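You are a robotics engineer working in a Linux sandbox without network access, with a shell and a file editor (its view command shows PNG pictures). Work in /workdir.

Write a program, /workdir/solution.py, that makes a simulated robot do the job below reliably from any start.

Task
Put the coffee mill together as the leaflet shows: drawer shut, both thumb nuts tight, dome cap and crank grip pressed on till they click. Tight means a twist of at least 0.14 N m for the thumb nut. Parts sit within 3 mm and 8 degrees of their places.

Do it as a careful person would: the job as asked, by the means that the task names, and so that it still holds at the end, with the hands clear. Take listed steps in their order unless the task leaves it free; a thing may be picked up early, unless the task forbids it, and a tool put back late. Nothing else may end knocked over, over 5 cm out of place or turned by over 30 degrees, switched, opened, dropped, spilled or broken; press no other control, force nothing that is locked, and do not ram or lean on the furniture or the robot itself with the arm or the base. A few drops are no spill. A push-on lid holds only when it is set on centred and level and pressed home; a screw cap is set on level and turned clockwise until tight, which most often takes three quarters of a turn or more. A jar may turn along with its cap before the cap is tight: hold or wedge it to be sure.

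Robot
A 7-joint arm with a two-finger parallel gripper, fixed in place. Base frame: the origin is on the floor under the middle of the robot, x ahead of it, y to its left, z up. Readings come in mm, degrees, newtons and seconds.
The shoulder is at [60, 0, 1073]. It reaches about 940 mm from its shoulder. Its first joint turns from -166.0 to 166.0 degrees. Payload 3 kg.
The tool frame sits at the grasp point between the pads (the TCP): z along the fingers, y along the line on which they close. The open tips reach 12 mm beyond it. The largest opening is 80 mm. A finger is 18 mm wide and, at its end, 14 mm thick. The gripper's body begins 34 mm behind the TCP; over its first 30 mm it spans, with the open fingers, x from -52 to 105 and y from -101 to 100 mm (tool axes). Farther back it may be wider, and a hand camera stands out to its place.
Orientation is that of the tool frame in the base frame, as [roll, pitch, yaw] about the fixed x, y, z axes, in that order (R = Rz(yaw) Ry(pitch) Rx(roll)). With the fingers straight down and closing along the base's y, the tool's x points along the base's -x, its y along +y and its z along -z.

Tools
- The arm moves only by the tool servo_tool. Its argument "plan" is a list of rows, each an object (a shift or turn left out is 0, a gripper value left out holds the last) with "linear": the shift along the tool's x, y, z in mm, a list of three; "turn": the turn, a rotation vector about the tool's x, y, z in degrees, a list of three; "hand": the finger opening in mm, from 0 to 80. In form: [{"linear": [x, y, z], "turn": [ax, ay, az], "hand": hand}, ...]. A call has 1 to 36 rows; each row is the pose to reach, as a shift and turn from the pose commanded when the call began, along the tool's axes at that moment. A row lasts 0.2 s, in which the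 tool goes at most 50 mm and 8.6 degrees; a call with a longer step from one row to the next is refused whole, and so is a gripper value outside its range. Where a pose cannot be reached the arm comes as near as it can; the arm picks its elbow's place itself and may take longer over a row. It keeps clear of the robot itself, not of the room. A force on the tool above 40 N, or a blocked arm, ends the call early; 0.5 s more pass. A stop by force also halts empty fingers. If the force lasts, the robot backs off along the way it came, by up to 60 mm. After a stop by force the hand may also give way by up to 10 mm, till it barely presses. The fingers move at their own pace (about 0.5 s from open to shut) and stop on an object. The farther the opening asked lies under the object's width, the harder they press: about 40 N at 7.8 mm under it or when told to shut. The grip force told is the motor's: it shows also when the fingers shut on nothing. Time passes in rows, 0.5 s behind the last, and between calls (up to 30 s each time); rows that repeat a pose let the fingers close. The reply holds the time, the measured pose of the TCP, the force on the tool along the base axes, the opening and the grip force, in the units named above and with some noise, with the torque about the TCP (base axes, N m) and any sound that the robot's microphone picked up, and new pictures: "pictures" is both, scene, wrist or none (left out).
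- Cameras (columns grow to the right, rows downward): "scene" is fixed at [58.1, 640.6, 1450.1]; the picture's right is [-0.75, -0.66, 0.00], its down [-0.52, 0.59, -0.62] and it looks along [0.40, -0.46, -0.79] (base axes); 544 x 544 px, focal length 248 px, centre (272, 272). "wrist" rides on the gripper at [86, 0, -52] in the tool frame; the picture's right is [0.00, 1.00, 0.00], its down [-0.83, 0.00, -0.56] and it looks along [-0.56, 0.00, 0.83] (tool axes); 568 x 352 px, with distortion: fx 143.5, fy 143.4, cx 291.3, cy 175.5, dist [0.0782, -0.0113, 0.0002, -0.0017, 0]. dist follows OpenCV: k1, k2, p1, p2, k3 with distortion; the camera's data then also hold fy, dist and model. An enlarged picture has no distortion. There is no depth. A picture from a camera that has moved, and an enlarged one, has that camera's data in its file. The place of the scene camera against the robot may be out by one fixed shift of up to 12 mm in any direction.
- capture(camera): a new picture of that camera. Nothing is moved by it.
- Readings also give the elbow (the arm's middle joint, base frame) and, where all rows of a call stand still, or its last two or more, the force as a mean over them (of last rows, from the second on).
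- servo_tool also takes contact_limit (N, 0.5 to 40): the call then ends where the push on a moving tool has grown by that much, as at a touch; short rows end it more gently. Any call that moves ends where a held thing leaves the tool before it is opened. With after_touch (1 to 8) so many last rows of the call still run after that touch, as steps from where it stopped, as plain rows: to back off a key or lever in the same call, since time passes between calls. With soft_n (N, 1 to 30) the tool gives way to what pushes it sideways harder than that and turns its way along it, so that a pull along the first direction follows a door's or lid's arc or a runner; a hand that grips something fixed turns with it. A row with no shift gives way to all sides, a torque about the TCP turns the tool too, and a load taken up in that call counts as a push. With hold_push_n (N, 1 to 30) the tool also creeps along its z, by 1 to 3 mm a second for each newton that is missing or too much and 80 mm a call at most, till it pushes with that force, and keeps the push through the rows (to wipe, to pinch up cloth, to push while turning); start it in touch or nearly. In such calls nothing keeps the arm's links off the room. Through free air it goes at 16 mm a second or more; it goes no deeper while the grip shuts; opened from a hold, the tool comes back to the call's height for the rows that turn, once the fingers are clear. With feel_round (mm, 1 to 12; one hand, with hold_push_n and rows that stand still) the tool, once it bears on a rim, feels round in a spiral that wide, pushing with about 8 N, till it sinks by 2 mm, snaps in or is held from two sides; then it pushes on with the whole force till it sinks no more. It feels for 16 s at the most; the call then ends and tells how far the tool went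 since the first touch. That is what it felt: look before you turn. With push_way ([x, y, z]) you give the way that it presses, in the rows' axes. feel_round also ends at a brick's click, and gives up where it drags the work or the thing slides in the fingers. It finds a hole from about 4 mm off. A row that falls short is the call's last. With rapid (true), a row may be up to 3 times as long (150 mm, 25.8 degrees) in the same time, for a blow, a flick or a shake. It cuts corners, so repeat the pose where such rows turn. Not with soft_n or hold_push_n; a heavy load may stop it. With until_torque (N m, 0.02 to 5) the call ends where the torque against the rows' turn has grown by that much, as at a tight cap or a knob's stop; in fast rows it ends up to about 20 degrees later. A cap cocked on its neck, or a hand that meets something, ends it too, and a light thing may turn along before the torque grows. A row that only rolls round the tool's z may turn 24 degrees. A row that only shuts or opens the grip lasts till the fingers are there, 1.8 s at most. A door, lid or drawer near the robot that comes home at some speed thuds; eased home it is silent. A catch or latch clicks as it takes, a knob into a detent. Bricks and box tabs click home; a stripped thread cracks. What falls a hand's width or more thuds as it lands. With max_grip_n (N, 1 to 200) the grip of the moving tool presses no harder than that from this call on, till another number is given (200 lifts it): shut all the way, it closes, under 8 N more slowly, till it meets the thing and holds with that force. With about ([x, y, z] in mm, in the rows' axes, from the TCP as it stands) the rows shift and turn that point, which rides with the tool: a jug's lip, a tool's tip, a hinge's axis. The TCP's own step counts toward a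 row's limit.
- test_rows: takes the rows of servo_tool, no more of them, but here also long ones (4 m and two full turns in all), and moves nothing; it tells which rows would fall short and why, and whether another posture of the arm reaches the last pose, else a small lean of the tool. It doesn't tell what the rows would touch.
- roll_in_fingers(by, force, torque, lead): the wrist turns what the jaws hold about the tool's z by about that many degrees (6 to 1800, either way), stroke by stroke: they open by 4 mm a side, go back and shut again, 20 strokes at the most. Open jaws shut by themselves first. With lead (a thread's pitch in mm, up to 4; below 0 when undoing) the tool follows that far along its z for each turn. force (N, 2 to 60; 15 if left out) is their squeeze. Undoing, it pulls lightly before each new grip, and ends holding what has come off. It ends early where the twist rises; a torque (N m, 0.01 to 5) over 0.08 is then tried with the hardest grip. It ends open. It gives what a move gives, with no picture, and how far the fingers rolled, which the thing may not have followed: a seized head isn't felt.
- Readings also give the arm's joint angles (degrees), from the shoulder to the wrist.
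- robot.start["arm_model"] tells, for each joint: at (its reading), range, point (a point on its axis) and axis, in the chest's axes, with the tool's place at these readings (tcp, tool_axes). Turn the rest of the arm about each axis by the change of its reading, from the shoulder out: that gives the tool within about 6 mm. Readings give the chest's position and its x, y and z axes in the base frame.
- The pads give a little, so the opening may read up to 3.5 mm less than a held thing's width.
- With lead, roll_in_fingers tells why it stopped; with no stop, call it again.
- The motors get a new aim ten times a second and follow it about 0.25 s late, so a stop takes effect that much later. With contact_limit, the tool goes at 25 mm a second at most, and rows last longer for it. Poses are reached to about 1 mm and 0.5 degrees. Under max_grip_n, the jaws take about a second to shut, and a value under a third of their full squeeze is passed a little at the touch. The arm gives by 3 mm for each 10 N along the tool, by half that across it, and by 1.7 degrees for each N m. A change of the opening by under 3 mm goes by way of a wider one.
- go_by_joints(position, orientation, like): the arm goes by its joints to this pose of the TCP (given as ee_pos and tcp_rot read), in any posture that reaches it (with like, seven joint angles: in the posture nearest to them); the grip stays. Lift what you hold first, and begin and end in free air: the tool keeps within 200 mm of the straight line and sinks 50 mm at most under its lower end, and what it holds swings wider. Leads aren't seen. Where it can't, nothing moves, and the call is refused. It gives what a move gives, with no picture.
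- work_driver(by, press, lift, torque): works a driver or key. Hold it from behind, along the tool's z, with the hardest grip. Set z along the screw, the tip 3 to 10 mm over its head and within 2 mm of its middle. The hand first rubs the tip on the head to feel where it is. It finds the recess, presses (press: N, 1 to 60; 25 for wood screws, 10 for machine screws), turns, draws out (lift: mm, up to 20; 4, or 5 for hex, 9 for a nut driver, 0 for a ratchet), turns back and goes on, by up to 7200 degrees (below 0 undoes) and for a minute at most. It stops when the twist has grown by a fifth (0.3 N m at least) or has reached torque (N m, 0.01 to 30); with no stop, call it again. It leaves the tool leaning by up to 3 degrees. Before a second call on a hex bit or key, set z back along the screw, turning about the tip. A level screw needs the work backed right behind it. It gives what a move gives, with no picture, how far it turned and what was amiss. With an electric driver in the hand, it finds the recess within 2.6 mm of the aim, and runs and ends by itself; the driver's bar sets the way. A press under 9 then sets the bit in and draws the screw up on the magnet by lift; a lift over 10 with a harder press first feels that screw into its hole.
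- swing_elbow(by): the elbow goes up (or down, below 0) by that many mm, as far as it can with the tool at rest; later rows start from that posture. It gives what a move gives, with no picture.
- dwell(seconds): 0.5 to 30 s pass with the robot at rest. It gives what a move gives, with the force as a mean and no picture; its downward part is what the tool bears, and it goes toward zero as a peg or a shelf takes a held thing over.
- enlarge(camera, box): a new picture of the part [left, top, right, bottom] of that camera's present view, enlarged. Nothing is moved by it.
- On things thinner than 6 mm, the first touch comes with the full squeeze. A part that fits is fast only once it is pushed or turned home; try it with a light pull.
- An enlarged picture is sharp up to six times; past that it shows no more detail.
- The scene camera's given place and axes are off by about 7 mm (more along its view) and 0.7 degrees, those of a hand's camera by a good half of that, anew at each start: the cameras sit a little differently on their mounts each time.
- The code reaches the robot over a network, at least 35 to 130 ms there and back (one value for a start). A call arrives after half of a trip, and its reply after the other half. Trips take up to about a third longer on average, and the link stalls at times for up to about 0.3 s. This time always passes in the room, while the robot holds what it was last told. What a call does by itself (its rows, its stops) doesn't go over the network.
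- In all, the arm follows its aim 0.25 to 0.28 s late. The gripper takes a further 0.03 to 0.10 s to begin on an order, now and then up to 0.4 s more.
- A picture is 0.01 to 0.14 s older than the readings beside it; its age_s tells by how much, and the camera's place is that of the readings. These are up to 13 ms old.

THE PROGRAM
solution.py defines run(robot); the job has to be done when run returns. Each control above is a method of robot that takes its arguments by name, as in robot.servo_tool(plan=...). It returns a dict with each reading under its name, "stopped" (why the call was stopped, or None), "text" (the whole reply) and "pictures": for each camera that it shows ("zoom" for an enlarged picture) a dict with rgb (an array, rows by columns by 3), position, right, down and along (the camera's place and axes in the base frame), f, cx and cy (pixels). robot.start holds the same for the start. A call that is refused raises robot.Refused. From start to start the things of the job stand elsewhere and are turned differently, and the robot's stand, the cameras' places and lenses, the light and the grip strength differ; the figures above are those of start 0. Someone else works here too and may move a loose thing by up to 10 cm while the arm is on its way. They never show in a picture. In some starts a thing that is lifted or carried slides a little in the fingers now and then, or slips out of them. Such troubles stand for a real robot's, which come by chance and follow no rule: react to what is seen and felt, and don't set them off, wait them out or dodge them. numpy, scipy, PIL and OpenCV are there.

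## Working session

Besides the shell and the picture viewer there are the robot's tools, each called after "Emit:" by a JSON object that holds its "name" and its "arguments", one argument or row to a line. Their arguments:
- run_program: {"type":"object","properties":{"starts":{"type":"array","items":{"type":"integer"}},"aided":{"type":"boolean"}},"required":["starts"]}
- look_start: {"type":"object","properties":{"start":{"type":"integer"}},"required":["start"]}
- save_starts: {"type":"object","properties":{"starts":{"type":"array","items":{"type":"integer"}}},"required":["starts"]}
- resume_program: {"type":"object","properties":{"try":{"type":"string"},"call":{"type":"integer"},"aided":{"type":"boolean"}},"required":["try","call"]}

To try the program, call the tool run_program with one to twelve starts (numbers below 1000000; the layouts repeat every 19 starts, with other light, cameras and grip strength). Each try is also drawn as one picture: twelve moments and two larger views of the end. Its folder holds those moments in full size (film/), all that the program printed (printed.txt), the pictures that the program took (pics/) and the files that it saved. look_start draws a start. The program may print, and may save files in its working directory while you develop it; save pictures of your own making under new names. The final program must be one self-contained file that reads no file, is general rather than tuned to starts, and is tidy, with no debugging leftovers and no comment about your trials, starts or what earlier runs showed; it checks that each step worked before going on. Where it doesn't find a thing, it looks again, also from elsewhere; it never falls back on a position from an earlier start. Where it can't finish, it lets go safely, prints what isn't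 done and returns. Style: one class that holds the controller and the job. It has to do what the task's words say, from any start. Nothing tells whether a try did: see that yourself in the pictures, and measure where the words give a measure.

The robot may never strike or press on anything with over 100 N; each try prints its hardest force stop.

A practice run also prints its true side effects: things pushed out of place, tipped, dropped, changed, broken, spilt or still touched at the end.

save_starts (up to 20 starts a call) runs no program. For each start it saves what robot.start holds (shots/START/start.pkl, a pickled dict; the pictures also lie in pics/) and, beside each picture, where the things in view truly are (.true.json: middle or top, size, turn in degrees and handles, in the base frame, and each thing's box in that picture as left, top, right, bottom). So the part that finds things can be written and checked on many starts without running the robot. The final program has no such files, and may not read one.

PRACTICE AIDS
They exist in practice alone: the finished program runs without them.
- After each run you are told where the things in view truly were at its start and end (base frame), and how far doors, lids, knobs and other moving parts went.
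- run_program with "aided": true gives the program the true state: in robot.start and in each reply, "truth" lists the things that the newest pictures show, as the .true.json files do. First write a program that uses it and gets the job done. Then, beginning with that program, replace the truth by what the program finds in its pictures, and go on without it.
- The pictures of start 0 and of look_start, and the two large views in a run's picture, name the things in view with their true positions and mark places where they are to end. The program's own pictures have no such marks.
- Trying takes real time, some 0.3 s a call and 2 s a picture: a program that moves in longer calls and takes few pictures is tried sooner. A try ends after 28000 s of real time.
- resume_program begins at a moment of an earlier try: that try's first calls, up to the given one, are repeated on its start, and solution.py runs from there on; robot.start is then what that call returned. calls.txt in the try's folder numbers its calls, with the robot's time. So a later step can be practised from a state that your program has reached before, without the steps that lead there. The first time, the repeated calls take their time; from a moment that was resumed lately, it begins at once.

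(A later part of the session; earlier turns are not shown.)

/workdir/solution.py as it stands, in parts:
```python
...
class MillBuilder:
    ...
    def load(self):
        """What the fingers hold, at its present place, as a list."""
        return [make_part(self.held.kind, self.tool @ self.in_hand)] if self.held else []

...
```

Emit:
{"name": "run_program", "arguments": {
  "starts": [784,770,772,773,774,775,777,778,803,790,795,788]
}}

```text
start 784: the program ran to its end; ended at 1382 s after 1099 calls; force stops 0; side effects: none; picture: runs/049_start784/film.png
truly, at the start (base frame, mm): coffee mill case middle [612.0, 333.0, 787.0], turned 39.0 degrees; burr ring middle [493.0, 260.0, 750.0], turned 168.0 degrees; mill spindle middle [471.0, 517.0, 807.0], turned -34.0 degrees; bean hopper middle [715.0, 175.0, 769.0], turned -131.0 degrees; spindle sleeve middle [553.0, 613.0, 746.0], turned 103.0 degrees; setting wheel middle [239.0, 464.0, 744.0], turned -105.0 degrees; mill crank middle [544.0, 160.0, 750.0], turned 152.0 degrees; mill drawer middle [316.0, 316.0, 758.0], turned -4.0 degrees; thumb nut middle [500.0, 410.0, 749.0], turned -163.0 degrees; thumb nut middle [402.0, 275.0, 749.0], turned 104.0 degrees; dome cap middle [222.0, 522.0, 748.0], turned -101.0 degrees; crank grip middle [195.0, 427.0, 759.0], turned 180.0 degrees
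truly, at the end (base frame, mm): coffee mill case middle [550.0, 291.0, 787.0], turned -101.0 degrees; burr ring middle [550.0, 292.0, 818.0], turned -157.0 degrees; mill spindle middle [550.0, 291.0, 861.0], turned -60.0 degrees; bean hopper middle [550.0, 291.0, 849.0], turned -101.0 degrees; setting wheel middle [550.0, 290.0, 895.0], turned -147.0 degrees; mill crank middle [542.0, 253.0, 907.0], turned -102.0 degrees; mill drawer middle [524.0, 297.0, 774.0], turned -101.0 degrees; thumb nut middle [514.0, 345.0, 833.0], turned 132.0 degrees; thumb nut middle [587.0, 237.0, 833.0], turned 26.0 degrees; dome cap middle [550.0, 290.0, 925.0], turned -140.0 degrees; crank grip middle [534.0, 216.0, 919.0], turned 137.0 degrees; leaflet middle [769.0, 399.0, 888.0], turned -46.0 degrees; parts block middle [408.0, 524.0, 747.0], turned -34.0 degrees
truly, parts that move: light switch rocker turns from -7 (shut) to 7 (open) degrees: 7 at the start, 7 to 7 on the way, 7 at the end
Fitting the drawer: the thumb nut is not where it was.
The coffee mill is put together.

start 770: the program ran to its end; ended at 1321 s after 1035 calls; force stops 0; side effects: none; picture: runs/049_start770/film.png
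truly, at the start (base frame, mm): coffee mill case middle [566.0, 304.0, 787.0], turned -45.0 degrees; burr ring middle [466.0, 361.0, 757.0], turned -149.0 degrees; mill spindle middle [474.0, 438.0, 807.0], turned -45.0 degrees; bean hopper middle [694.0, 184.0, 769.0], turned 29.0 degrees; spindle sleeve middle [370.0, 572.0, 746.0], turned 162.0 degrees; setting wheel middle [420.0, 157.0, 744.0], turned -54.0 degrees; mill crank middle [549.0, 108.0, 750.0], turned 14.0 degrees; mill drawer middle [245.0, 532.0, 758.0], turned -20.0 degrees; thumb nut middle [328.0, 397.0, 749.0], turned -177.0 degrees; thumb nut middle [598.0, 35.0, 749.0], turned -76.0 degrees; dome cap middle [210.0, 323.0, 748.0], turned -86.0 degrees; crank grip middle [288.0, 333.0, 759.0], turned 14.0 degrees
truly, at the end (base frame, mm): coffee mill case middle [526.0, 246.0, 787.0], turned -34.0 degrees; burr ring middle [526.0, 247.0, 818.0], turned -154.0 degrees; mill spindle middle [526.0, 247.0, 861.0], turned -66.0 degrees; bean hopper middle [526.0, 247.0, 849.0], turned 147.0 degrees; setting wheel middle [527.0, 247.0, 895.0], turned -45.0 degrees; mill crank middle [559.0, 226.0, 907.0], turned -32.0 degrees; mill drawer middle [511.0, 223.0, 774.0], turned -33.0 degrees; thumb nut middle [462.0, 233.0, 833.0], turned 143.0 degrees; thumb nut middle [590.0, 259.0, 833.0], turned -72.0 degrees; dome cap middle [527.0, 247.0, 925.0], turned -121.0 degrees; crank grip middle [591.0, 206.0, 920.0], turned -19.0 degrees; leaflet middle [746.0, 359.0, 888.0], turned -46.0 degrees; parts block middle [414.0, 456.0, 747.0], turned -45.0 degrees
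truly, parts that move: light switch rocker turns from -7 (shut) to 7 (open) degrees: 7 at the start, 7 to 7 on the way, 7 at the end
Fitting the setting wheel: the setting wheel is not where it was.
The coffee mill is put together.

start 772: the program ran to its end; ended at 1780 s after 1369 calls; force stops 0; side effects: none; picture: runs/049_start772/film.png
truly, at the start (base frame, mm): coffee mill case middle [548.0, 345.0, 787.0], turned 130.0 degrees; burr ring middle [221.0, 370.0, 750.0], turned 81.0 degrees; mill spindle middle [441.0, 472.0, 807.0], turned -57.0 degrees; bean hopper middle [667.0, 225.0, 769.0], turned -123.0 degrees; spindle sleeve middle [352.0, 665.0, 746.0], turned -141.0 degrees; setting wheel middle [250.0, 640.0, 744.0], turned -115.0 degrees; mill crank middle [559.0, 151.0, 750.0], turned -76.0 degrees; mill drawer middle [403.0, 243.0, 758.0], turned 140.0 degrees; thumb nut middle [357.0, 337.0, 749.0], turned -133.0 degrees; thumb nut middle [580.0, 47.0, 749.0], turned -36.0 degrees; dome cap middle [307.0, 419.0, 748.0], turned -60.0 degrees; crank grip middle [413.0, 679.0, 759.0], turned 69.0 degrees; parts block middle [386.0, 502.0, 747.0], turned -57.0 degrees; spoon pot middle [28.0, 587.0, 782.0], turned -45.0 degrees
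truly, at the end (base frame, mm): coffee mill case middle [468.0, 258.0, 787.0], turned 112.0 degrees; burr ring middle [469.0, 257.0, 818.0], turned 43.0 degrees; mill spindle middle [469.0, 259.0, 862.0], turned -81.0 degrees; bean hopper middle [469.0, 259.0, 849.0], turned -68.0 degrees; setting wheel middle [469.0, 260.0, 895.0], turned -149.0 degrees; mill crank middle [456.0, 295.0, 906.0], turned 110.0 degrees; mill drawer middle [494.0, 267.0, 774.0], turned 111.0 degrees; thumb nut middle [528.0, 232.0, 833.0], turned -145.0 degrees; thumb nut middle [409.0, 283.0, 833.0], turned -29.0 degrees; dome cap middle [469.0, 260.0, 924.0], turned -89.0 degrees; crank grip middle [443.0, 331.0, 919.0], turned 60.0 degrees; leaflet middle [702.0, 402.0, 888.0], turned -44.0 degrees; light switch rocker middle [838.0, 343.0, 1193.0], turned to 7.0 degrees (shut -7.0, open 7.0); parts block middle [386.0, 502.0, 747.0], turned -57.0 degrees
truly, parts that move: light switch rocker turns from -7 (shut) to 7 (open) degrees: 7 at the start, 7 to 7 on the way, 7 at the end
Fitting the thumb nut: the thumb nut left the fingers.
Fitting the thumb nut: the thumb nut is not where it was.
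Fitting the dome cap: the dome cap left the fingers.
The coffee mill is put together.

start 773: the program ran to its end; ended at 1265 s after 952 calls; force stops 0; side effects: none; picture: runs/049_start773/film.png
truly, at the start (base frame, mm): coffee mill case middle [479.0, 488.0, 787.0], turned 141.0 degrees; burr ring middle [263.0, 737.0, 750.0], turned -64.0 degrees; mill spindle middle [399.0, 584.0, 807.0], turned -50.0 degrees; bean hopper middle [676.0, 289.0, 769.0], turned 168.0 degrees; spindle sleeve middle [422.0, 699.0, 746.0], turned -41.0 degrees; setting wheel middle [347.0, 779.0, 744.0], turned 166.0 degrees; mill crank middle [515.0, 244.0, 750.0], turned -66.0 degrees; mill drawer middle [279.0, 430.0, 758.0], turned 153.0 degrees; thumb nut middle [488.0, 334.0, 749.0], turned 86.0 degrees; thumb nut middle [451.0, 365.0, 749.0], turned -129.0 degrees; dome cap middle [155.0, 617.0, 748.0], turned -4.0 degrees; crank grip middle [177.0, 546.0, 759.0], turned -103.0 degrees
truly, at the end (base frame, mm): coffee mill case middle [321.0, 401.0, 787.0], turned 127.0 degrees; burr ring middle [321.0, 401.0, 818.0], turned -102.0 degrees; mill spindle middle [321.0, 402.0, 861.0], turned -75.0 degrees; bean hopper middle [321.0, 402.0, 849.0], turned -53.0 degrees; setting wheel middle [321.0, 402.0, 895.0], turned -140.0 degrees; mill crank middle [297.0, 431.0, 907.0], turned 129.0 degrees; mill drawer middle [343.0, 418.0, 774.0], turned 127.0 degrees; thumb nut middle [257.0, 410.0, 833.0], turned 73.0 degrees; thumb nut middle [386.0, 392.0, 833.0], turned 175.0 degrees; dome cap middle [320.0, 402.0, 925.0], turned -26.0 degrees; crank grip middle [273.0, 461.0, 919.0], turned -112.0 degrees; parts block middle [340.0,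 607.0, 747.0], turned -50.0 degrees; leaflet middle [712.0, 472.0, 888.0], turned -45.0 degrees
truly, parts that move: light switch rocker turns from -7 (shut) to 7 (open) degrees: 7 at the start, 7 to 7 on the way, 7 at the end
The coffee mill is put together.

start 774: the program ran to its end; ended at 1384 s after 975 calls; force stops 0; side effects: none; picture: runs/049_start774/film.png
truly, at the start (base frame, mm): coffee mill case middle [588.0, 247.0, 787.0], turned 177.0 degrees; burr ring middle [420.0, 525.0, 759.0], turned -170.0 degrees; mill spindle middle [580.0, 474.0, 807.0], turned -45.0 degrees; bean hopper middle [800.0, 147.0, 769.0], turned 127.0 degrees; spindle sleeve middle [330.0, 584.0, 746.0], turned 126.0 degrees; setting wheel middle [654.0, 566.0, 744.0], turned -138.0 degrees; mill crank middle [783.0, 313.0, 750.0], turned 173.0 degrees; mill drawer middle [455.0, 359.0, 758.0], turned -160.0 degrees; thumb nut middle [431.0, 273.0, 749.0], turned 139.0 degrees; thumb nut middle [720.0, 56.0, 749.0], turned -132.0 degrees; dome cap middle [671.0, 431.0, 748.0], turned 87.0 degrees; crank grip middle [619.0, 414.0, 759.0], turned -77.0 degrees
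truly, at the end (base frame, mm): coffee mill case middle [547.0, 245.0, 787.0], turned 132.0 degrees; burr ring middle [547.0, 245.0, 818.0], turned 155.0 degrees; mill spindle middle [546.0, 246.0, 861.0], turned -67.0 degrees; bean hopper middle [546.0, 246.0, 849.0], turned 132.0 degrees; setting wheel middle [546.0, 247.0, 895.0], turned -171.0 degrees; mill crank middle [520.0, 274.0, 907.0], turned 133.0 degrees; mill drawer middle [567.0, 263.0, 774.0], turned 132.0 degrees; thumb nut middle [612.0, 242.0, 833.0], turned 39.0 degrees; thumb nut middle [482.0, 248.0, 833.0], turned -130.0 degrees; dome cap middle [545.0, 247.0, 924.0], turned 81.0 degrees; crank grip middle [494.0, 302.0, 920.0], turned -82.0 degrees; leaflet middle [892.0, 363.0, 888.0], turned -45.0 degrees; parts block middle [520.0, 492.0, 747.0], turned -45.0 degrees
The coffee mill is put together.

start 775: the program ran to its end; ended at 414 s after 367 calls; force stops 0; side effects: cm drawer on the floor; picture: runs/049_start775/film.png
truly, at the start (base frame, mm): coffee mill case middle [529.0, 263.0, 787.0], turned 56.0 degrees; burr ring middle [578.0, 386.0, 750.0], turned -159.0 degrees; mill spindle middle [473.0, 487.0, 807.0], turned -58.0 degrees; bean hopper middle [687.0, 59.0, 769.0], turned -36.0 degrees; spindle sleeve middle [500.0, 533.0, 746.0], turned -24.0 degrees; setting wheel middle [332.0, 435.0, 744.0], turned 28.0 degrees; mill crank middle [381.0, 214.0, 750.0], turned -92.0 degrees; mill drawer middle [312.0, 319.0, 758.0], turned -39.0 degrees; thumb nut middle [568.0, 98.0, 749.0], turned -122.0 degrees; thumb nut middle [572.0, 4.0, 749.0], turned -138.0 degrees; dome cap middle [354.0, 536.0, 762.0], turned -45.0 degrees; crank grip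 middle [212.0, 370.0, 759.0], turned -46.0 degrees
truly, at the end (base frame, mm): coffee mill case middle [549.0, 222.0, 787.0], turned 115.0 degrees; burr ring middle [578.0, 386.0, 750.0], turned -159.0 degrees; mill spindle middle [473.0, 487.0, 807.0], turned -58.0 degrees; bean hopper middle [687.0, 59.0, 769.0], turned -36.0 degrees; spindle sleeve middle [500.0, 533.0, 746.0], turned -24.0 degrees; setting wheel middle [332.0, 435.0, 744.0], turned 28.0 degrees; mill crank middle [381.0, 214.0, 750.0], turned -92.0 degrees; thumb nut middle [568.0, 98.0, 749.0], turned -122.0 degrees; thumb nut middle [572.0, 4.0, 749.0], turned -138.0 degrees; dome cap middle [354.0, 536.0, 762.0], turned -45.0 degrees; crank grip middle [212.0, 370.0, 759.0], turned -46.0 degrees; parts block middle [418.0, 518.0, 747.0], turned -58.0 degrees; leaflet middle [776.0, 336.0, 888.0], turned -46.0 degrees
truly, parts that move: light switch rocker turns from -7 (shut) to 7 (open) degrees: 7 at the start, 7 to 7 on the way, 7 at the end
Fitting the drawer: the drawer left the fingers.
Stopped: the drawer is not to be found. Not done: drawer, burr ring, spindle, hopper, thumb nut, thumb nut, sleeve, setting wheel, crank, dome cap, crank grip.

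start 777: the program ran to its end; ended at 1346 s after 1002 calls; force stops 0; side effects: none; picture: runs/049_start777/film.png
truly, at the start (base frame, mm): coffee mill case middle [633.0, 376.0, 787.0], turned 41.0 degrees; burr ring middle [388.0, 312.0, 750.0], turned -116.0 degrees; mill spindle middle [553.0, 608.0, 807.0], turned -27.0 degrees; bean hopper middle [753.0, 251.0, 769.0], turned 137.0 degrees; spindle sleeve middle [486.0, 333.0, 746.0], turned -86.0 degrees; setting wheel middle [532.0, 447.0, 744.0], turned -180.0 degrees; mill crank middle [672.0, 114.0, 750.0], turned 54.0 degrees; mill drawer middle [360.0, 395.0, 758.0], turned -45.0 degrees; thumb nut middle [572.0, 252.0, 749.0], turned 169.0 degrees; thumb nut middle [452.0, 291.0, 749.0], turned 106.0 degrees; dome cap middle [428.0, 360.0, 748.0], turned -122.0 degrees; crank grip middle [292.0, 497.0, 759.0], turned -164.0 degrees
truly, at the end (base frame, mm): coffee mill case middle [596.0, 295.0, 787.0], turned -22.0 degrees; burr ring middle [596.0, 295.0, 818.0], turned -137.0 degrees; mill spindle middle [597.0, 294.0, 861.0], turned -49.0 degrees; bean hopper middle [597.0, 294.0, 849.0], turned 158.0 degrees; setting wheel middle [597.0, 294.0, 895.0], turned 173.0 degrees; mill crank middle [632.0, 279.0, 907.0], turned -23.0 degrees; mill drawer middle [586.0, 269.0, 774.0], turned -23.0 degrees; thumb nut middle [656.0, 320.0, 833.0], turned 139.0 degrees; thumb nut middle [536.0, 269.0, 833.0], turned 78.0 degrees; dome cap middle [598.0, 293.0, 925.0], turned -143.0 degrees; crank grip middle [667.0, 263.0, 919.0], turned 159.0 degrees; leaflet middle [800.0, 441.0, 888.0], turned -45.0 degrees; light switch rocker middle [944.0, 379.0, 1193.0], turned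 to 7.0 degrees (shut -7.0, open 7.0)
truly, parts that move: light switch rocker turns from -7 (shut) to 7 (open) degrees: 7 at the start, 7 to 7 on the way, 7 at the end
The coffee mill is put together.

start 778: the program ran to its end; ended at 1325 s after 1020 calls; force stops 0; side effects: none; picture: runs/049_start778/film.png
truly, at the start (base frame, mm): coffee mill case middle [498.0, 408.0, 787.0], turned 32.0 degrees; burr ring middle [467.0, 617.0, 750.0], turned -60.0 degrees; mill spindle middle [449.0, 539.0, 807.0], turned -45.0 degrees; bean hopper middle [683.0, 227.0, 769.0], turned 49.0 degrees; spindle sleeve middle [258.0, 512.0, 746.0], turned 58.0 degrees; setting wheel middle [294.0, 659.0, 744.0], turned 115.0 degrees; mill crank middle [516.0, 210.0, 750.0], turned -2.0 degrees; mill drawer middle [319.0, 313.0, 758.0], turned -135.0 degrees; thumb nut middle [448.0, 248.0, 749.0], turned 39.0 degrees; thumb nut middle [348.0, 420.0, 749.0], turned -26.0 degrees; dome cap middle [281.0, 478.0, 748.0], turned 33.0 degrees; crank grip middle [221.0, 472.0, 759.0], turned -77.0 degrees
truly, at the end (base frame, mm): coffee mill case middle [537.0, 369.0, 787.0], turned -79.0 degrees; burr ring middle [536.0, 369.0, 818.0], turned -79.0 degrees; mill spindle middle [537.0, 369.0, 861.0], turned -66.0 degrees; bean hopper middle [537.0, 369.0, 849.0], turned 101.0 degrees; setting wheel middle [537.0, 368.0, 895.0], turned 75.0 degrees; mill crank middle [544.0, 332.0, 907.0], turned -79.0 degrees; mill drawer middle [510.0, 364.0, 774.0], turned -79.0 degrees; thumb nut middle [483.0, 405.0, 833.0], turned 44.0 degrees; thumb nut middle [591.0, 333.0, 833.0], turned -67.0 degrees; dome cap middle [537.0, 369.0, 925.0], turned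 -1.0 degrees; crank grip middle [552.0, 294.0, 920.0], turned -110.0 degrees; leaflet middle [732.0, 443.0, 888.0], turned -48.0 degrees; parts block middle [388.0, 557.0, 747.0], turned -45.0 degrees
Fitting the thumb nut: the thumb nut is not where it was.
The coffee mill is put together.

start 803: the program ran to its end; ended at 1372 s after 1002 calls; force stops 0; side effects: none; picture: runs/049_start803/film.png
truly, at the start (base frame, mm): coffee mill case middle [612.0, 333.0, 787.0], turned 39.0 degrees; burr ring middle [493.0, 260.0, 750.0], turned 168.0 degrees; mill spindle middle [471.0, 517.0, 807.0], turned -34.0 degrees; bean hopper middle [715.0, 175.0, 769.0], turned -131.0 degrees; spindle sleeve middle [553.0, 613.0, 746.0], turned 103.0 degrees; setting wheel middle [239.0, 464.0, 744.0], turned -105.0 degrees; mill crank middle [544.0, 160.0, 750.0], turned 152.0 degrees; mill drawer middle [316.0, 316.0, 758.0], turned -4.0 degrees; thumb nut middle [500.0, 410.0, 749.0], turned -163.0 degrees; thumb nut middle [402.0, 275.0, 749.0], turned 104.0 degrees; dome cap middle [222.0, 522.0, 748.0], turned -101.0 degrees; crank grip middle [195.0, 427.0, 759.0], turned 180.0 degrees; spoon pot middle [99.0, 587.0, 782.0], turned -45.0 degrees; parts block middle [408.0, 524.0, 747.0], turned -34.0 degrees; cup peg middle [138.0, 682.0, 787.0], turned -45.0 degrees; post knob middle [54.0, 646.0, 751.0], turned -45.0 degrees
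truly, at the end (base frame, mm): coffee mill case middle [610.0, 313.0, 787.0], turned -105.0 degrees; burr ring middle [610.0, 313.0, 818.0], turned 168.0 degrees; mill spindle middle [610.0, 312.0, 861.0], turned -66.0 degrees; bean hopper middle [610.0, 312.0, 849.0], turned -105.0 degrees; setting wheel middle [610.0, 312.0, 895.0], turned -153.0 degrees; mill crank middle [599.0, 276.0, 907.0], turned -108.0 degrees; mill drawer middle [584.0, 321.0, 774.0], turned -106.0 degrees; thumb nut middle [643.0, 257.0, 833.0], turned 142.0 degrees; thumb nut middle [578.0, 370.0, 833.0], turned 110.0 degrees; dome cap middle [610.0, 312.0, 925.0], turned -145.0 degrees; crank grip middle [587.0, 239.0, 919.0], turned 132.0 degrees; leaflet middle [769.0, 399.0, 888.0], turned -46.0 degrees; parts block middle [408.0, 524.0, 747.0], turned -34.0 degrees
The coffee mill is put together.

start 790: the program ran to its end; ended at 1358 s after 1034 calls; force stops 0; side effects: none; picture: runs/049_start790/film.png
truly, at the start (base frame, mm): coffee mill case middle [437.0, 341.0, 787.0], turned -77.0 degrees; burr ring middle [466.0, 568.0, 750.0], turned 100.0 degrees; mill spindle middle [403.0, 509.0, 807.0], turned -45.0 degrees; bean hopper middle [623.0, 276.0, 769.0], turned -42.0 degrees; spindle sleeve middle [271.0, 414.0, 746.0], turned -128.0 degrees; setting wheel middle [379.0, 673.0, 744.0], turned -86.0 degrees; mill crank middle [557.0, 125.0, 750.0], turned 18.0 degrees; mill drawer middle [150.0, 567.0, 758.0], turned -17.0 degrees; thumb nut middle [525.0, 27.0, 749.0], turned -56.0 degrees; thumb nut middle [637.0, 76.0, 749.0], turned -5.0 degrees; dome cap middle [334.0, 535.0, 762.0], turned -60.0 degrees; crank grip middle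 [262.0, 353.0, 759.0], turned -89.0 degrees
truly, at the end (base frame, mm): coffee mill case middle [417.0, 302.0, 787.0], turned 4.0 degrees; burr ring middle [417.0, 302.0, 818.0], turned 90.0 degrees; mill spindle middle [418.0, 303.0, 861.0], turned -57.0 degrees; bean hopper middle [417.0, 302.0, 849.0], turned 4.0 degrees; setting wheel middle [419.0, 303.0, 895.0], turned -110.0 degrees; mill crank middle [456.0, 307.0, 906.0], turned 7.0 degrees; mill drawer middle [419.0, 275.0, 774.0], turned 4.0 degrees; thumb nut middle [374.0, 253.0, 833.0], turned -16.0 degrees; thumb nut middle [459.0, 351.0, 833.0], turned 7.0 degrees; dome cap middle [419.0, 302.0, 925.0], turned -87.0 degrees; crank grip middle [494.0, 312.0, 919.0], turned -98.0 degrees; leaflet middle [714.0, 391.0, 888.0], turned -43.0 degrees; parts block middle [343.0, 527.0, 747.0], turned -45.0 degrees
truly, parts that move: light switch rocker turns from -7 (shut) to 7 (open) degrees: 7 at the start, 7 to 7 on the way, 7 at the end
The coffee mill is put together.

start 795: the program ran to its end; ended at 1361 s after 993 calls; force stops 0; side effects: none; picture: runs/049_start795/film.png
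truly, at the start (base frame, mm): coffee mill case middle [662.0, 283.0, 787.0], turned -63.0 degrees; burr ring middle [611.0, 509.0, 750.0], turned -108.0 degrees; mill spindle middle [540.0, 455.0, 807.0], turned -41.0 degrees; bean hopper middle [781.0, 154.0, 769.0], turned 121.0 degrees; spindle sleeve middle [342.0, 327.0, 746.0], turned 56.0 degrees; setting wheel middle [474.0, 436.0, 758.0], turned -175.0 degrees; mill crank middle [683.0, 32.0, 750.0], turned -144.0 degrees; mill drawer middle [282.0, 427.0, 758.0], turned -93.0 degrees; thumb nut middle [464.0, 169.0, 749.0], turned -179.0 degrees; thumb nut middle [565.0, 165.0, 749.0], turned -60.0 degrees; dome cap middle [598.0, 426.0, 748.0], turned -48.0 degrees; crank grip middle [538.0, 616.0, 759.0], turned 44.0 degrees
truly, at the end (base frame, mm): coffee mill case middle [581.0, 281.0, 787.0], turned -77.0 degrees; burr ring middle [581.0, 281.0, 818.0], turned -125.0 degrees; mill spindle middle [582.0, 279.0, 861.0], turned -58.0 degrees; bean hopper middle [581.0, 280.0, 849.0], turned 103.0 degrees; setting wheel middle [582.0, 278.0, 895.0], turned 167.0 degrees; mill crank middle [589.0, 241.0, 906.0], turned -79.0 degrees; mill drawer middle [555.0, 274.0, 774.0], turned -78.0 degrees; thumb nut middle [636.0, 246.0, 833.0], turned 152.0 degrees; thumb nut middle [526.0, 315.0, 833.0], turned 83.0 degrees; dome cap middle [582.0, 278.0, 925.0], turned -41.0 degrees; crank grip middle [597.0, 203.0, 919.0], turned 13.0 degrees; parts block middle [479.0, 468.0, 747.0], turned -41.0 degrees; leaflet middle [846.0, 341.0, 888.0], turned -45.0 degrees
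Fitting the dome cap: the dome cap is not where it was.
The coffee mill is put together.

start 788: the program ran to its end; ended at 1519 s after 1206 calls; force stops 0; side effects: none; picture: runs/049_start788/film.png
truly, at the start (base frame, mm): coffee mill case middle [516.0, 429.0, 787.0], turned -61.0 degrees; burr ring middle [264.0, 534.0, 750.0], turned 137.0 degrees; mill spindle middle [482.0, 606.0, 807.0], turned -35.0 degrees; bean hopper middle [644.0, 290.0, 769.0], turned 81.0 degrees; setting wheel middle [264.0, 666.0, 744.0], turned 135.0 degrees; mill crank middle [444.0, 290.0, 750.0], turned 49.0 degrees; mill drawer middle [306.0, 407.0, 758.0], turned -123.0 degrees; thumb nut middle [558.0, 209.0, 749.0], turned -50.0 degrees; thumb nut middle [411.0, 340.0, 749.0], turned 173.0 degrees; dome cap middle [321.0, 592.0, 748.0], turned 82.0 degrees; crank grip middle [347.0, 525.0, 759.0], turned -66.0 degrees
truly, at the end (base frame, mm): coffee mill case middle [516.0, 428.0, 787.0], turned -82.0 degrees; burr ring middle [515.0, 428.0, 818.0], turned 114.0 degrees; mill spindle middle [516.0, 427.0, 861.0], turned -41.0 degrees; bean hopper middle [516.0, 427.0, 849.0], turned 98.0 degrees; setting wheel middle [516.0, 426.0, 895.0], turned 98.0 degrees; mill crank middle [522.0, 389.0, 907.0], turned -80.0 degrees; mill drawer middle [489.0, 423.0, 774.0], turned -82.0 degrees; thumb nut middle [568.0, 389.0, 833.0], turned -87.0 degrees; thumb nut middle [464.0, 467.0, 833.0], turned -157.0 degrees; dome cap middle [516.0, 426.0, 925.0], turned 44.0 degrees; crank grip middle [529.0, 351.0, 919.0], turned -88.0 degrees; parts block middle [420.0, 613.0, 747.0], turned -35.0 degrees; leaflet middle [758.0, 482.0, 888.0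], turned -45.0 degrees
truly, parts that move: light switch rocker turns from -7 (shut) to 7 (open) degrees: 7 at the start, 7 to 7 on the way, 7 at the end
Fitting the thumb nut: the thumb nut left the fingers.
Fitting the sleeve: the sleeve left the fingers.
The coffee mill is put together.
```

```bash
cd /workdir; python3 - <<'E'
import cv2,glob,numpy as np,json
r='runs/049_start775'
L=[l.split() for l in open(r+'/calls.txt')]
calls=[int(l[0]) for l in L if 'enlarge' in l]
fs=sorted(glob.glob(r+'/pics/*_zoom.png'),key=lambda f:int(f.split('/')[-1].split('_')[0]))
m=dict(zip(calls,fs))
print(' '.join(f'{l[0]}:{l[1]}:{l[3][:3]}' for l in L[60:135]))
lone=[n for n in calls if n>62 and not (n-1 in m and n+1 in m) and not(n+2 in m and n+1 in m) and not (n-2 in m and n-1 in m)][:12]
ims=[]
for n in lone:
    im=cv2.resize(cv2.imread(m[n]),(400,248)); cv2.putText(im,str(n),(5,25),0,0.9,(0,255,255),2); ims.append(im)
    j=json.load(open(m[n][:-3]+'json')); print(n,j['position'],j['along'])
while len(ims)%4: ims.append(ims[0]*0)
cv2.imwrite('/tmp/s775.png',np.vstack([np.hstack(ims[i:i+4]) for i in range(0,len(ims),4)]))
E
cmp solution.py runs/049_start788/solution.py && echo same
```

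```text
61:36.7:enl 62:36.8:enl 63:36.9:enl 64:37.0:enl 65:68.3:ser 66:69.9:ser 67:71.5:ser 68:71.5:enl 69:72.6:ser 70:76.2:ser 71:76.3:enl 72:77.4:ser 73:78.4:ser 74:79.8:ser 75:80.9:ser 76:88.3:ser 77:90.5:ser 78:91.8:ser 79:93.8:ser 80:93.9:enl 81:95.5:ser 82:96.5:ser 83:100.4:ser 84:101.8:ser 85:101.9:enl 86:102.9:ser 87:106.5:ser 88:106.6:enl 89:107.7:ser 90:109.1:ser 91:111.0:ser 92:111.1:enl 93:115.2:ser 94:116.4:ser 95:118.8:ser 96:120.3:ser 97:121.6:ser 98:122.8:swi 99:129.6:ser 100:129.6:enl 101:129.7:enl 102:129.8:enl 103:129.9:enl 104:133.6:ser 105:134.5:ser 106:134.6:enl 107:134.7:enl 108:134.8:enl 109:134.9:enl 110:135.0:enl 111:135.1:enl 112:138.7:ser 113:138.8:enl 114:138.9:enl 115:139.0:enl 116:139.1:enl 117:139.2:enl 118:139.2:enl 119:141.7:ser 120:142.8:swi 121:142.9:enl 122:143.0:enl 123:143.1:enl 124:143.2:enl 125:143.3:enl 126:143.4:enl 127:147.0:ser 128:148.0:ser 129:148.1:enl 130:148.2:enl 131:148.2:enl 132:148.3:enl 133:148.4:enl 134:148.5:enl 135:149.6:ser
68 [447.8, 214.7, 916.4] [0.3161, 0.467, -0.8258]
71 [449.3, 212.9, 873.9] [0.3155, 0.4668, -0.8262]
80 [552.7, 126.7, 925.2] [-0.2402, 0.4972, -0.8337]
85 [352.0, 364.6, 858.8] [-0.408, -0.4967, -0.766]
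88 [350.0, 366.2, 817.8] [-0.4043, -0.5021, -0.7644]
92 [350.6, 366.0, 843.5] [-0.4129, -0.4999, -0.7614]
same
```

View /tmp/s775.png

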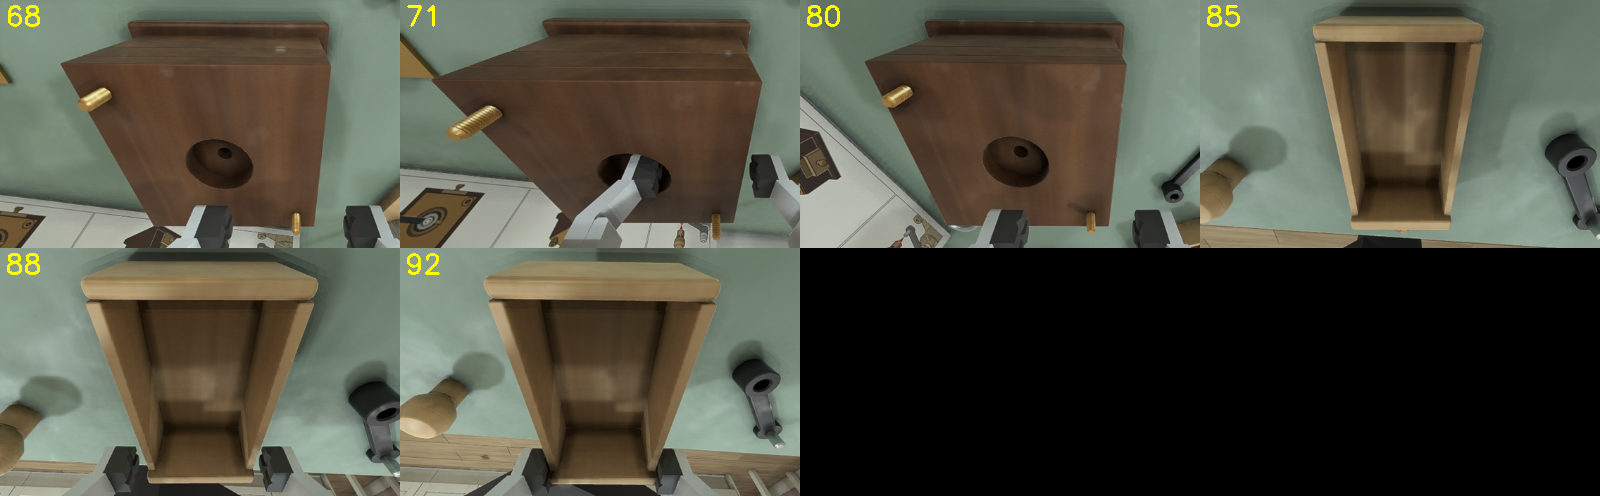

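View /workdir/runs/049_start775/film.png

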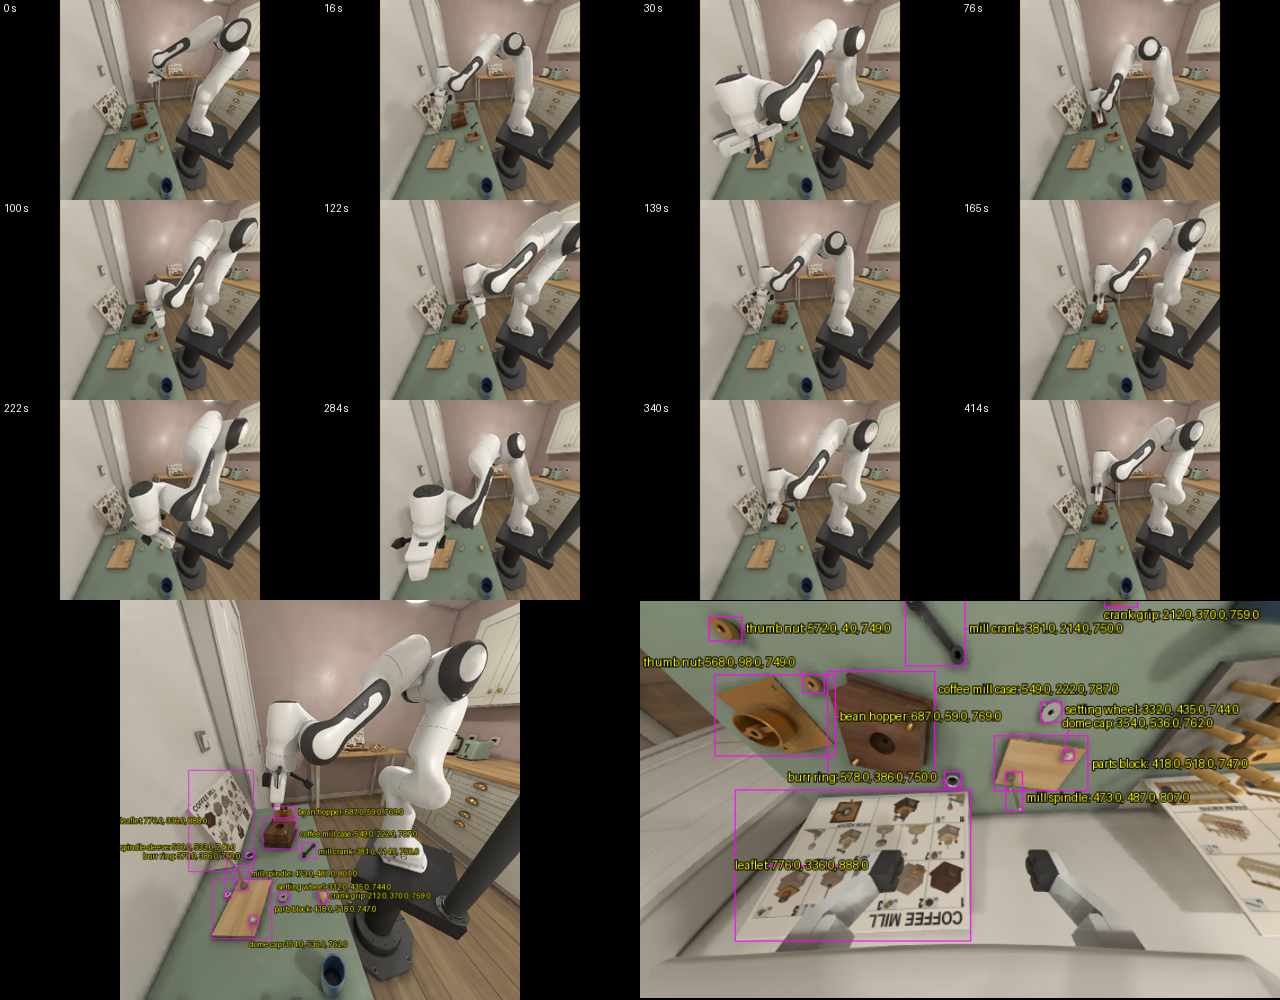

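View /workdir/runs/049_start795/film.png

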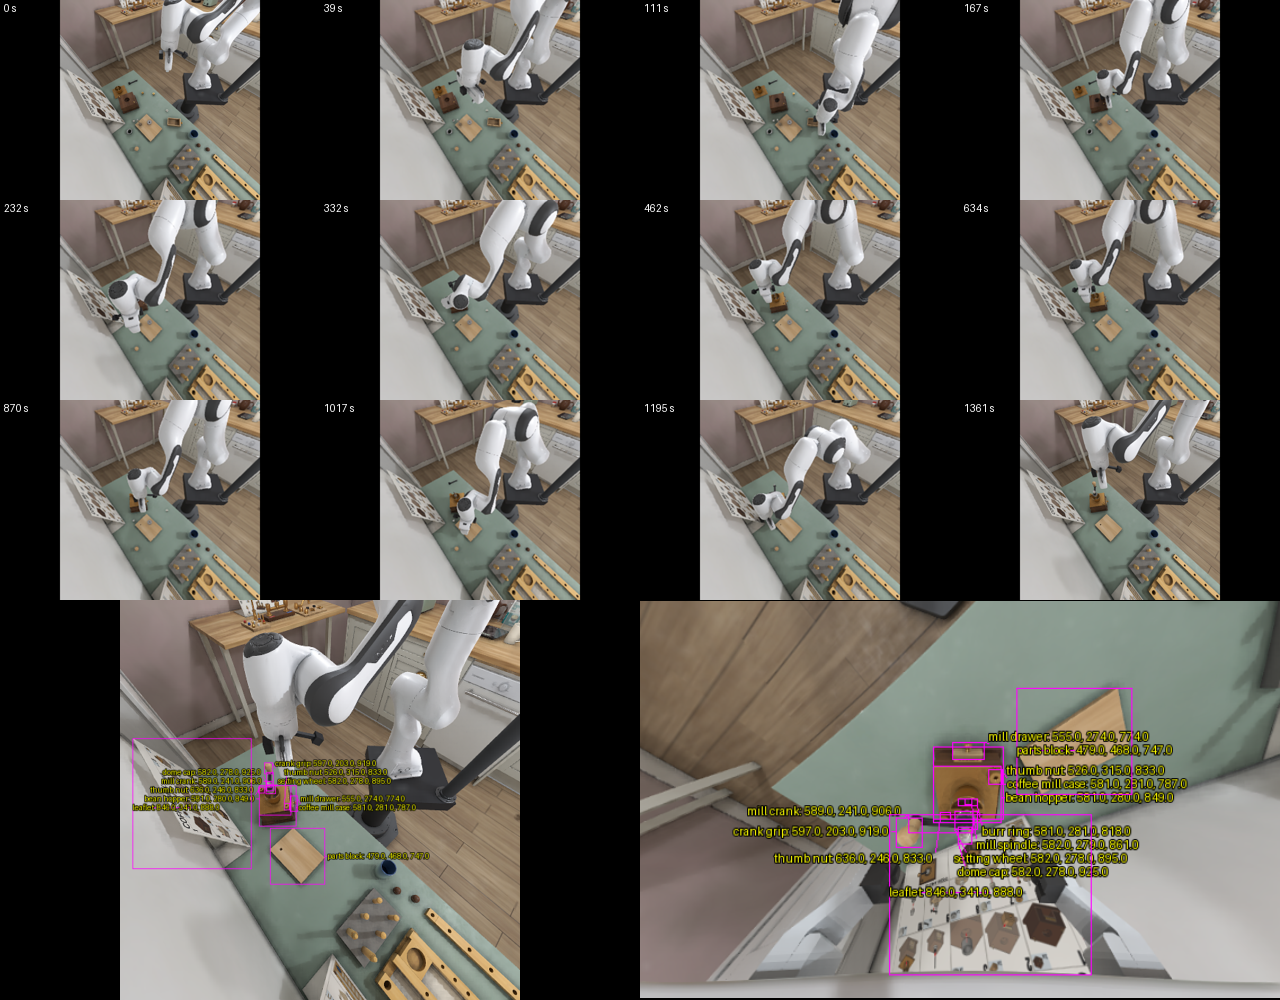

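```bash
cd /workdir; head -24 solution.py; grep -n "NUT_TORQUE.*=" solution.py | head -3; grep -niE "trial|debug|truth|pickle|open\(|earlier run|start [0-9]" solution.py; cmp solution.py runs/049_start788/solution.py && echo "same as last run"
```

```text
"""Puts the coffee mill together. Lengths are in mm, angles in degrees, forces in newtons."""

from contextlib import suppress
from functools import cache
from itertools import cycle, product
from types import SimpleNamespace as Record

import cv2
import numpy as np
from numpy.linalg import norm
from scipy import ndimage
from scipy.spatial import KDTree
from scipy.spatial.transform import Rotation


# ---------------------------------------------------------------- rigid motions

UP = np.array([0.0, 0.0, 1.0])


def pose(position=(0, 0, 0), turn=(0, 0, 0)):
    """4 x 4 pose from a position and a rotation vector in degrees."""
    result = np.eye(4)
    result[:3, :3] = Rotation.from_rotvec(np.array(turn, float), degrees=True).as_matrix()
247:NUT_TORQUE, LEAST_NUT_TORQUE = 0.21, 0.17
same as last run
```

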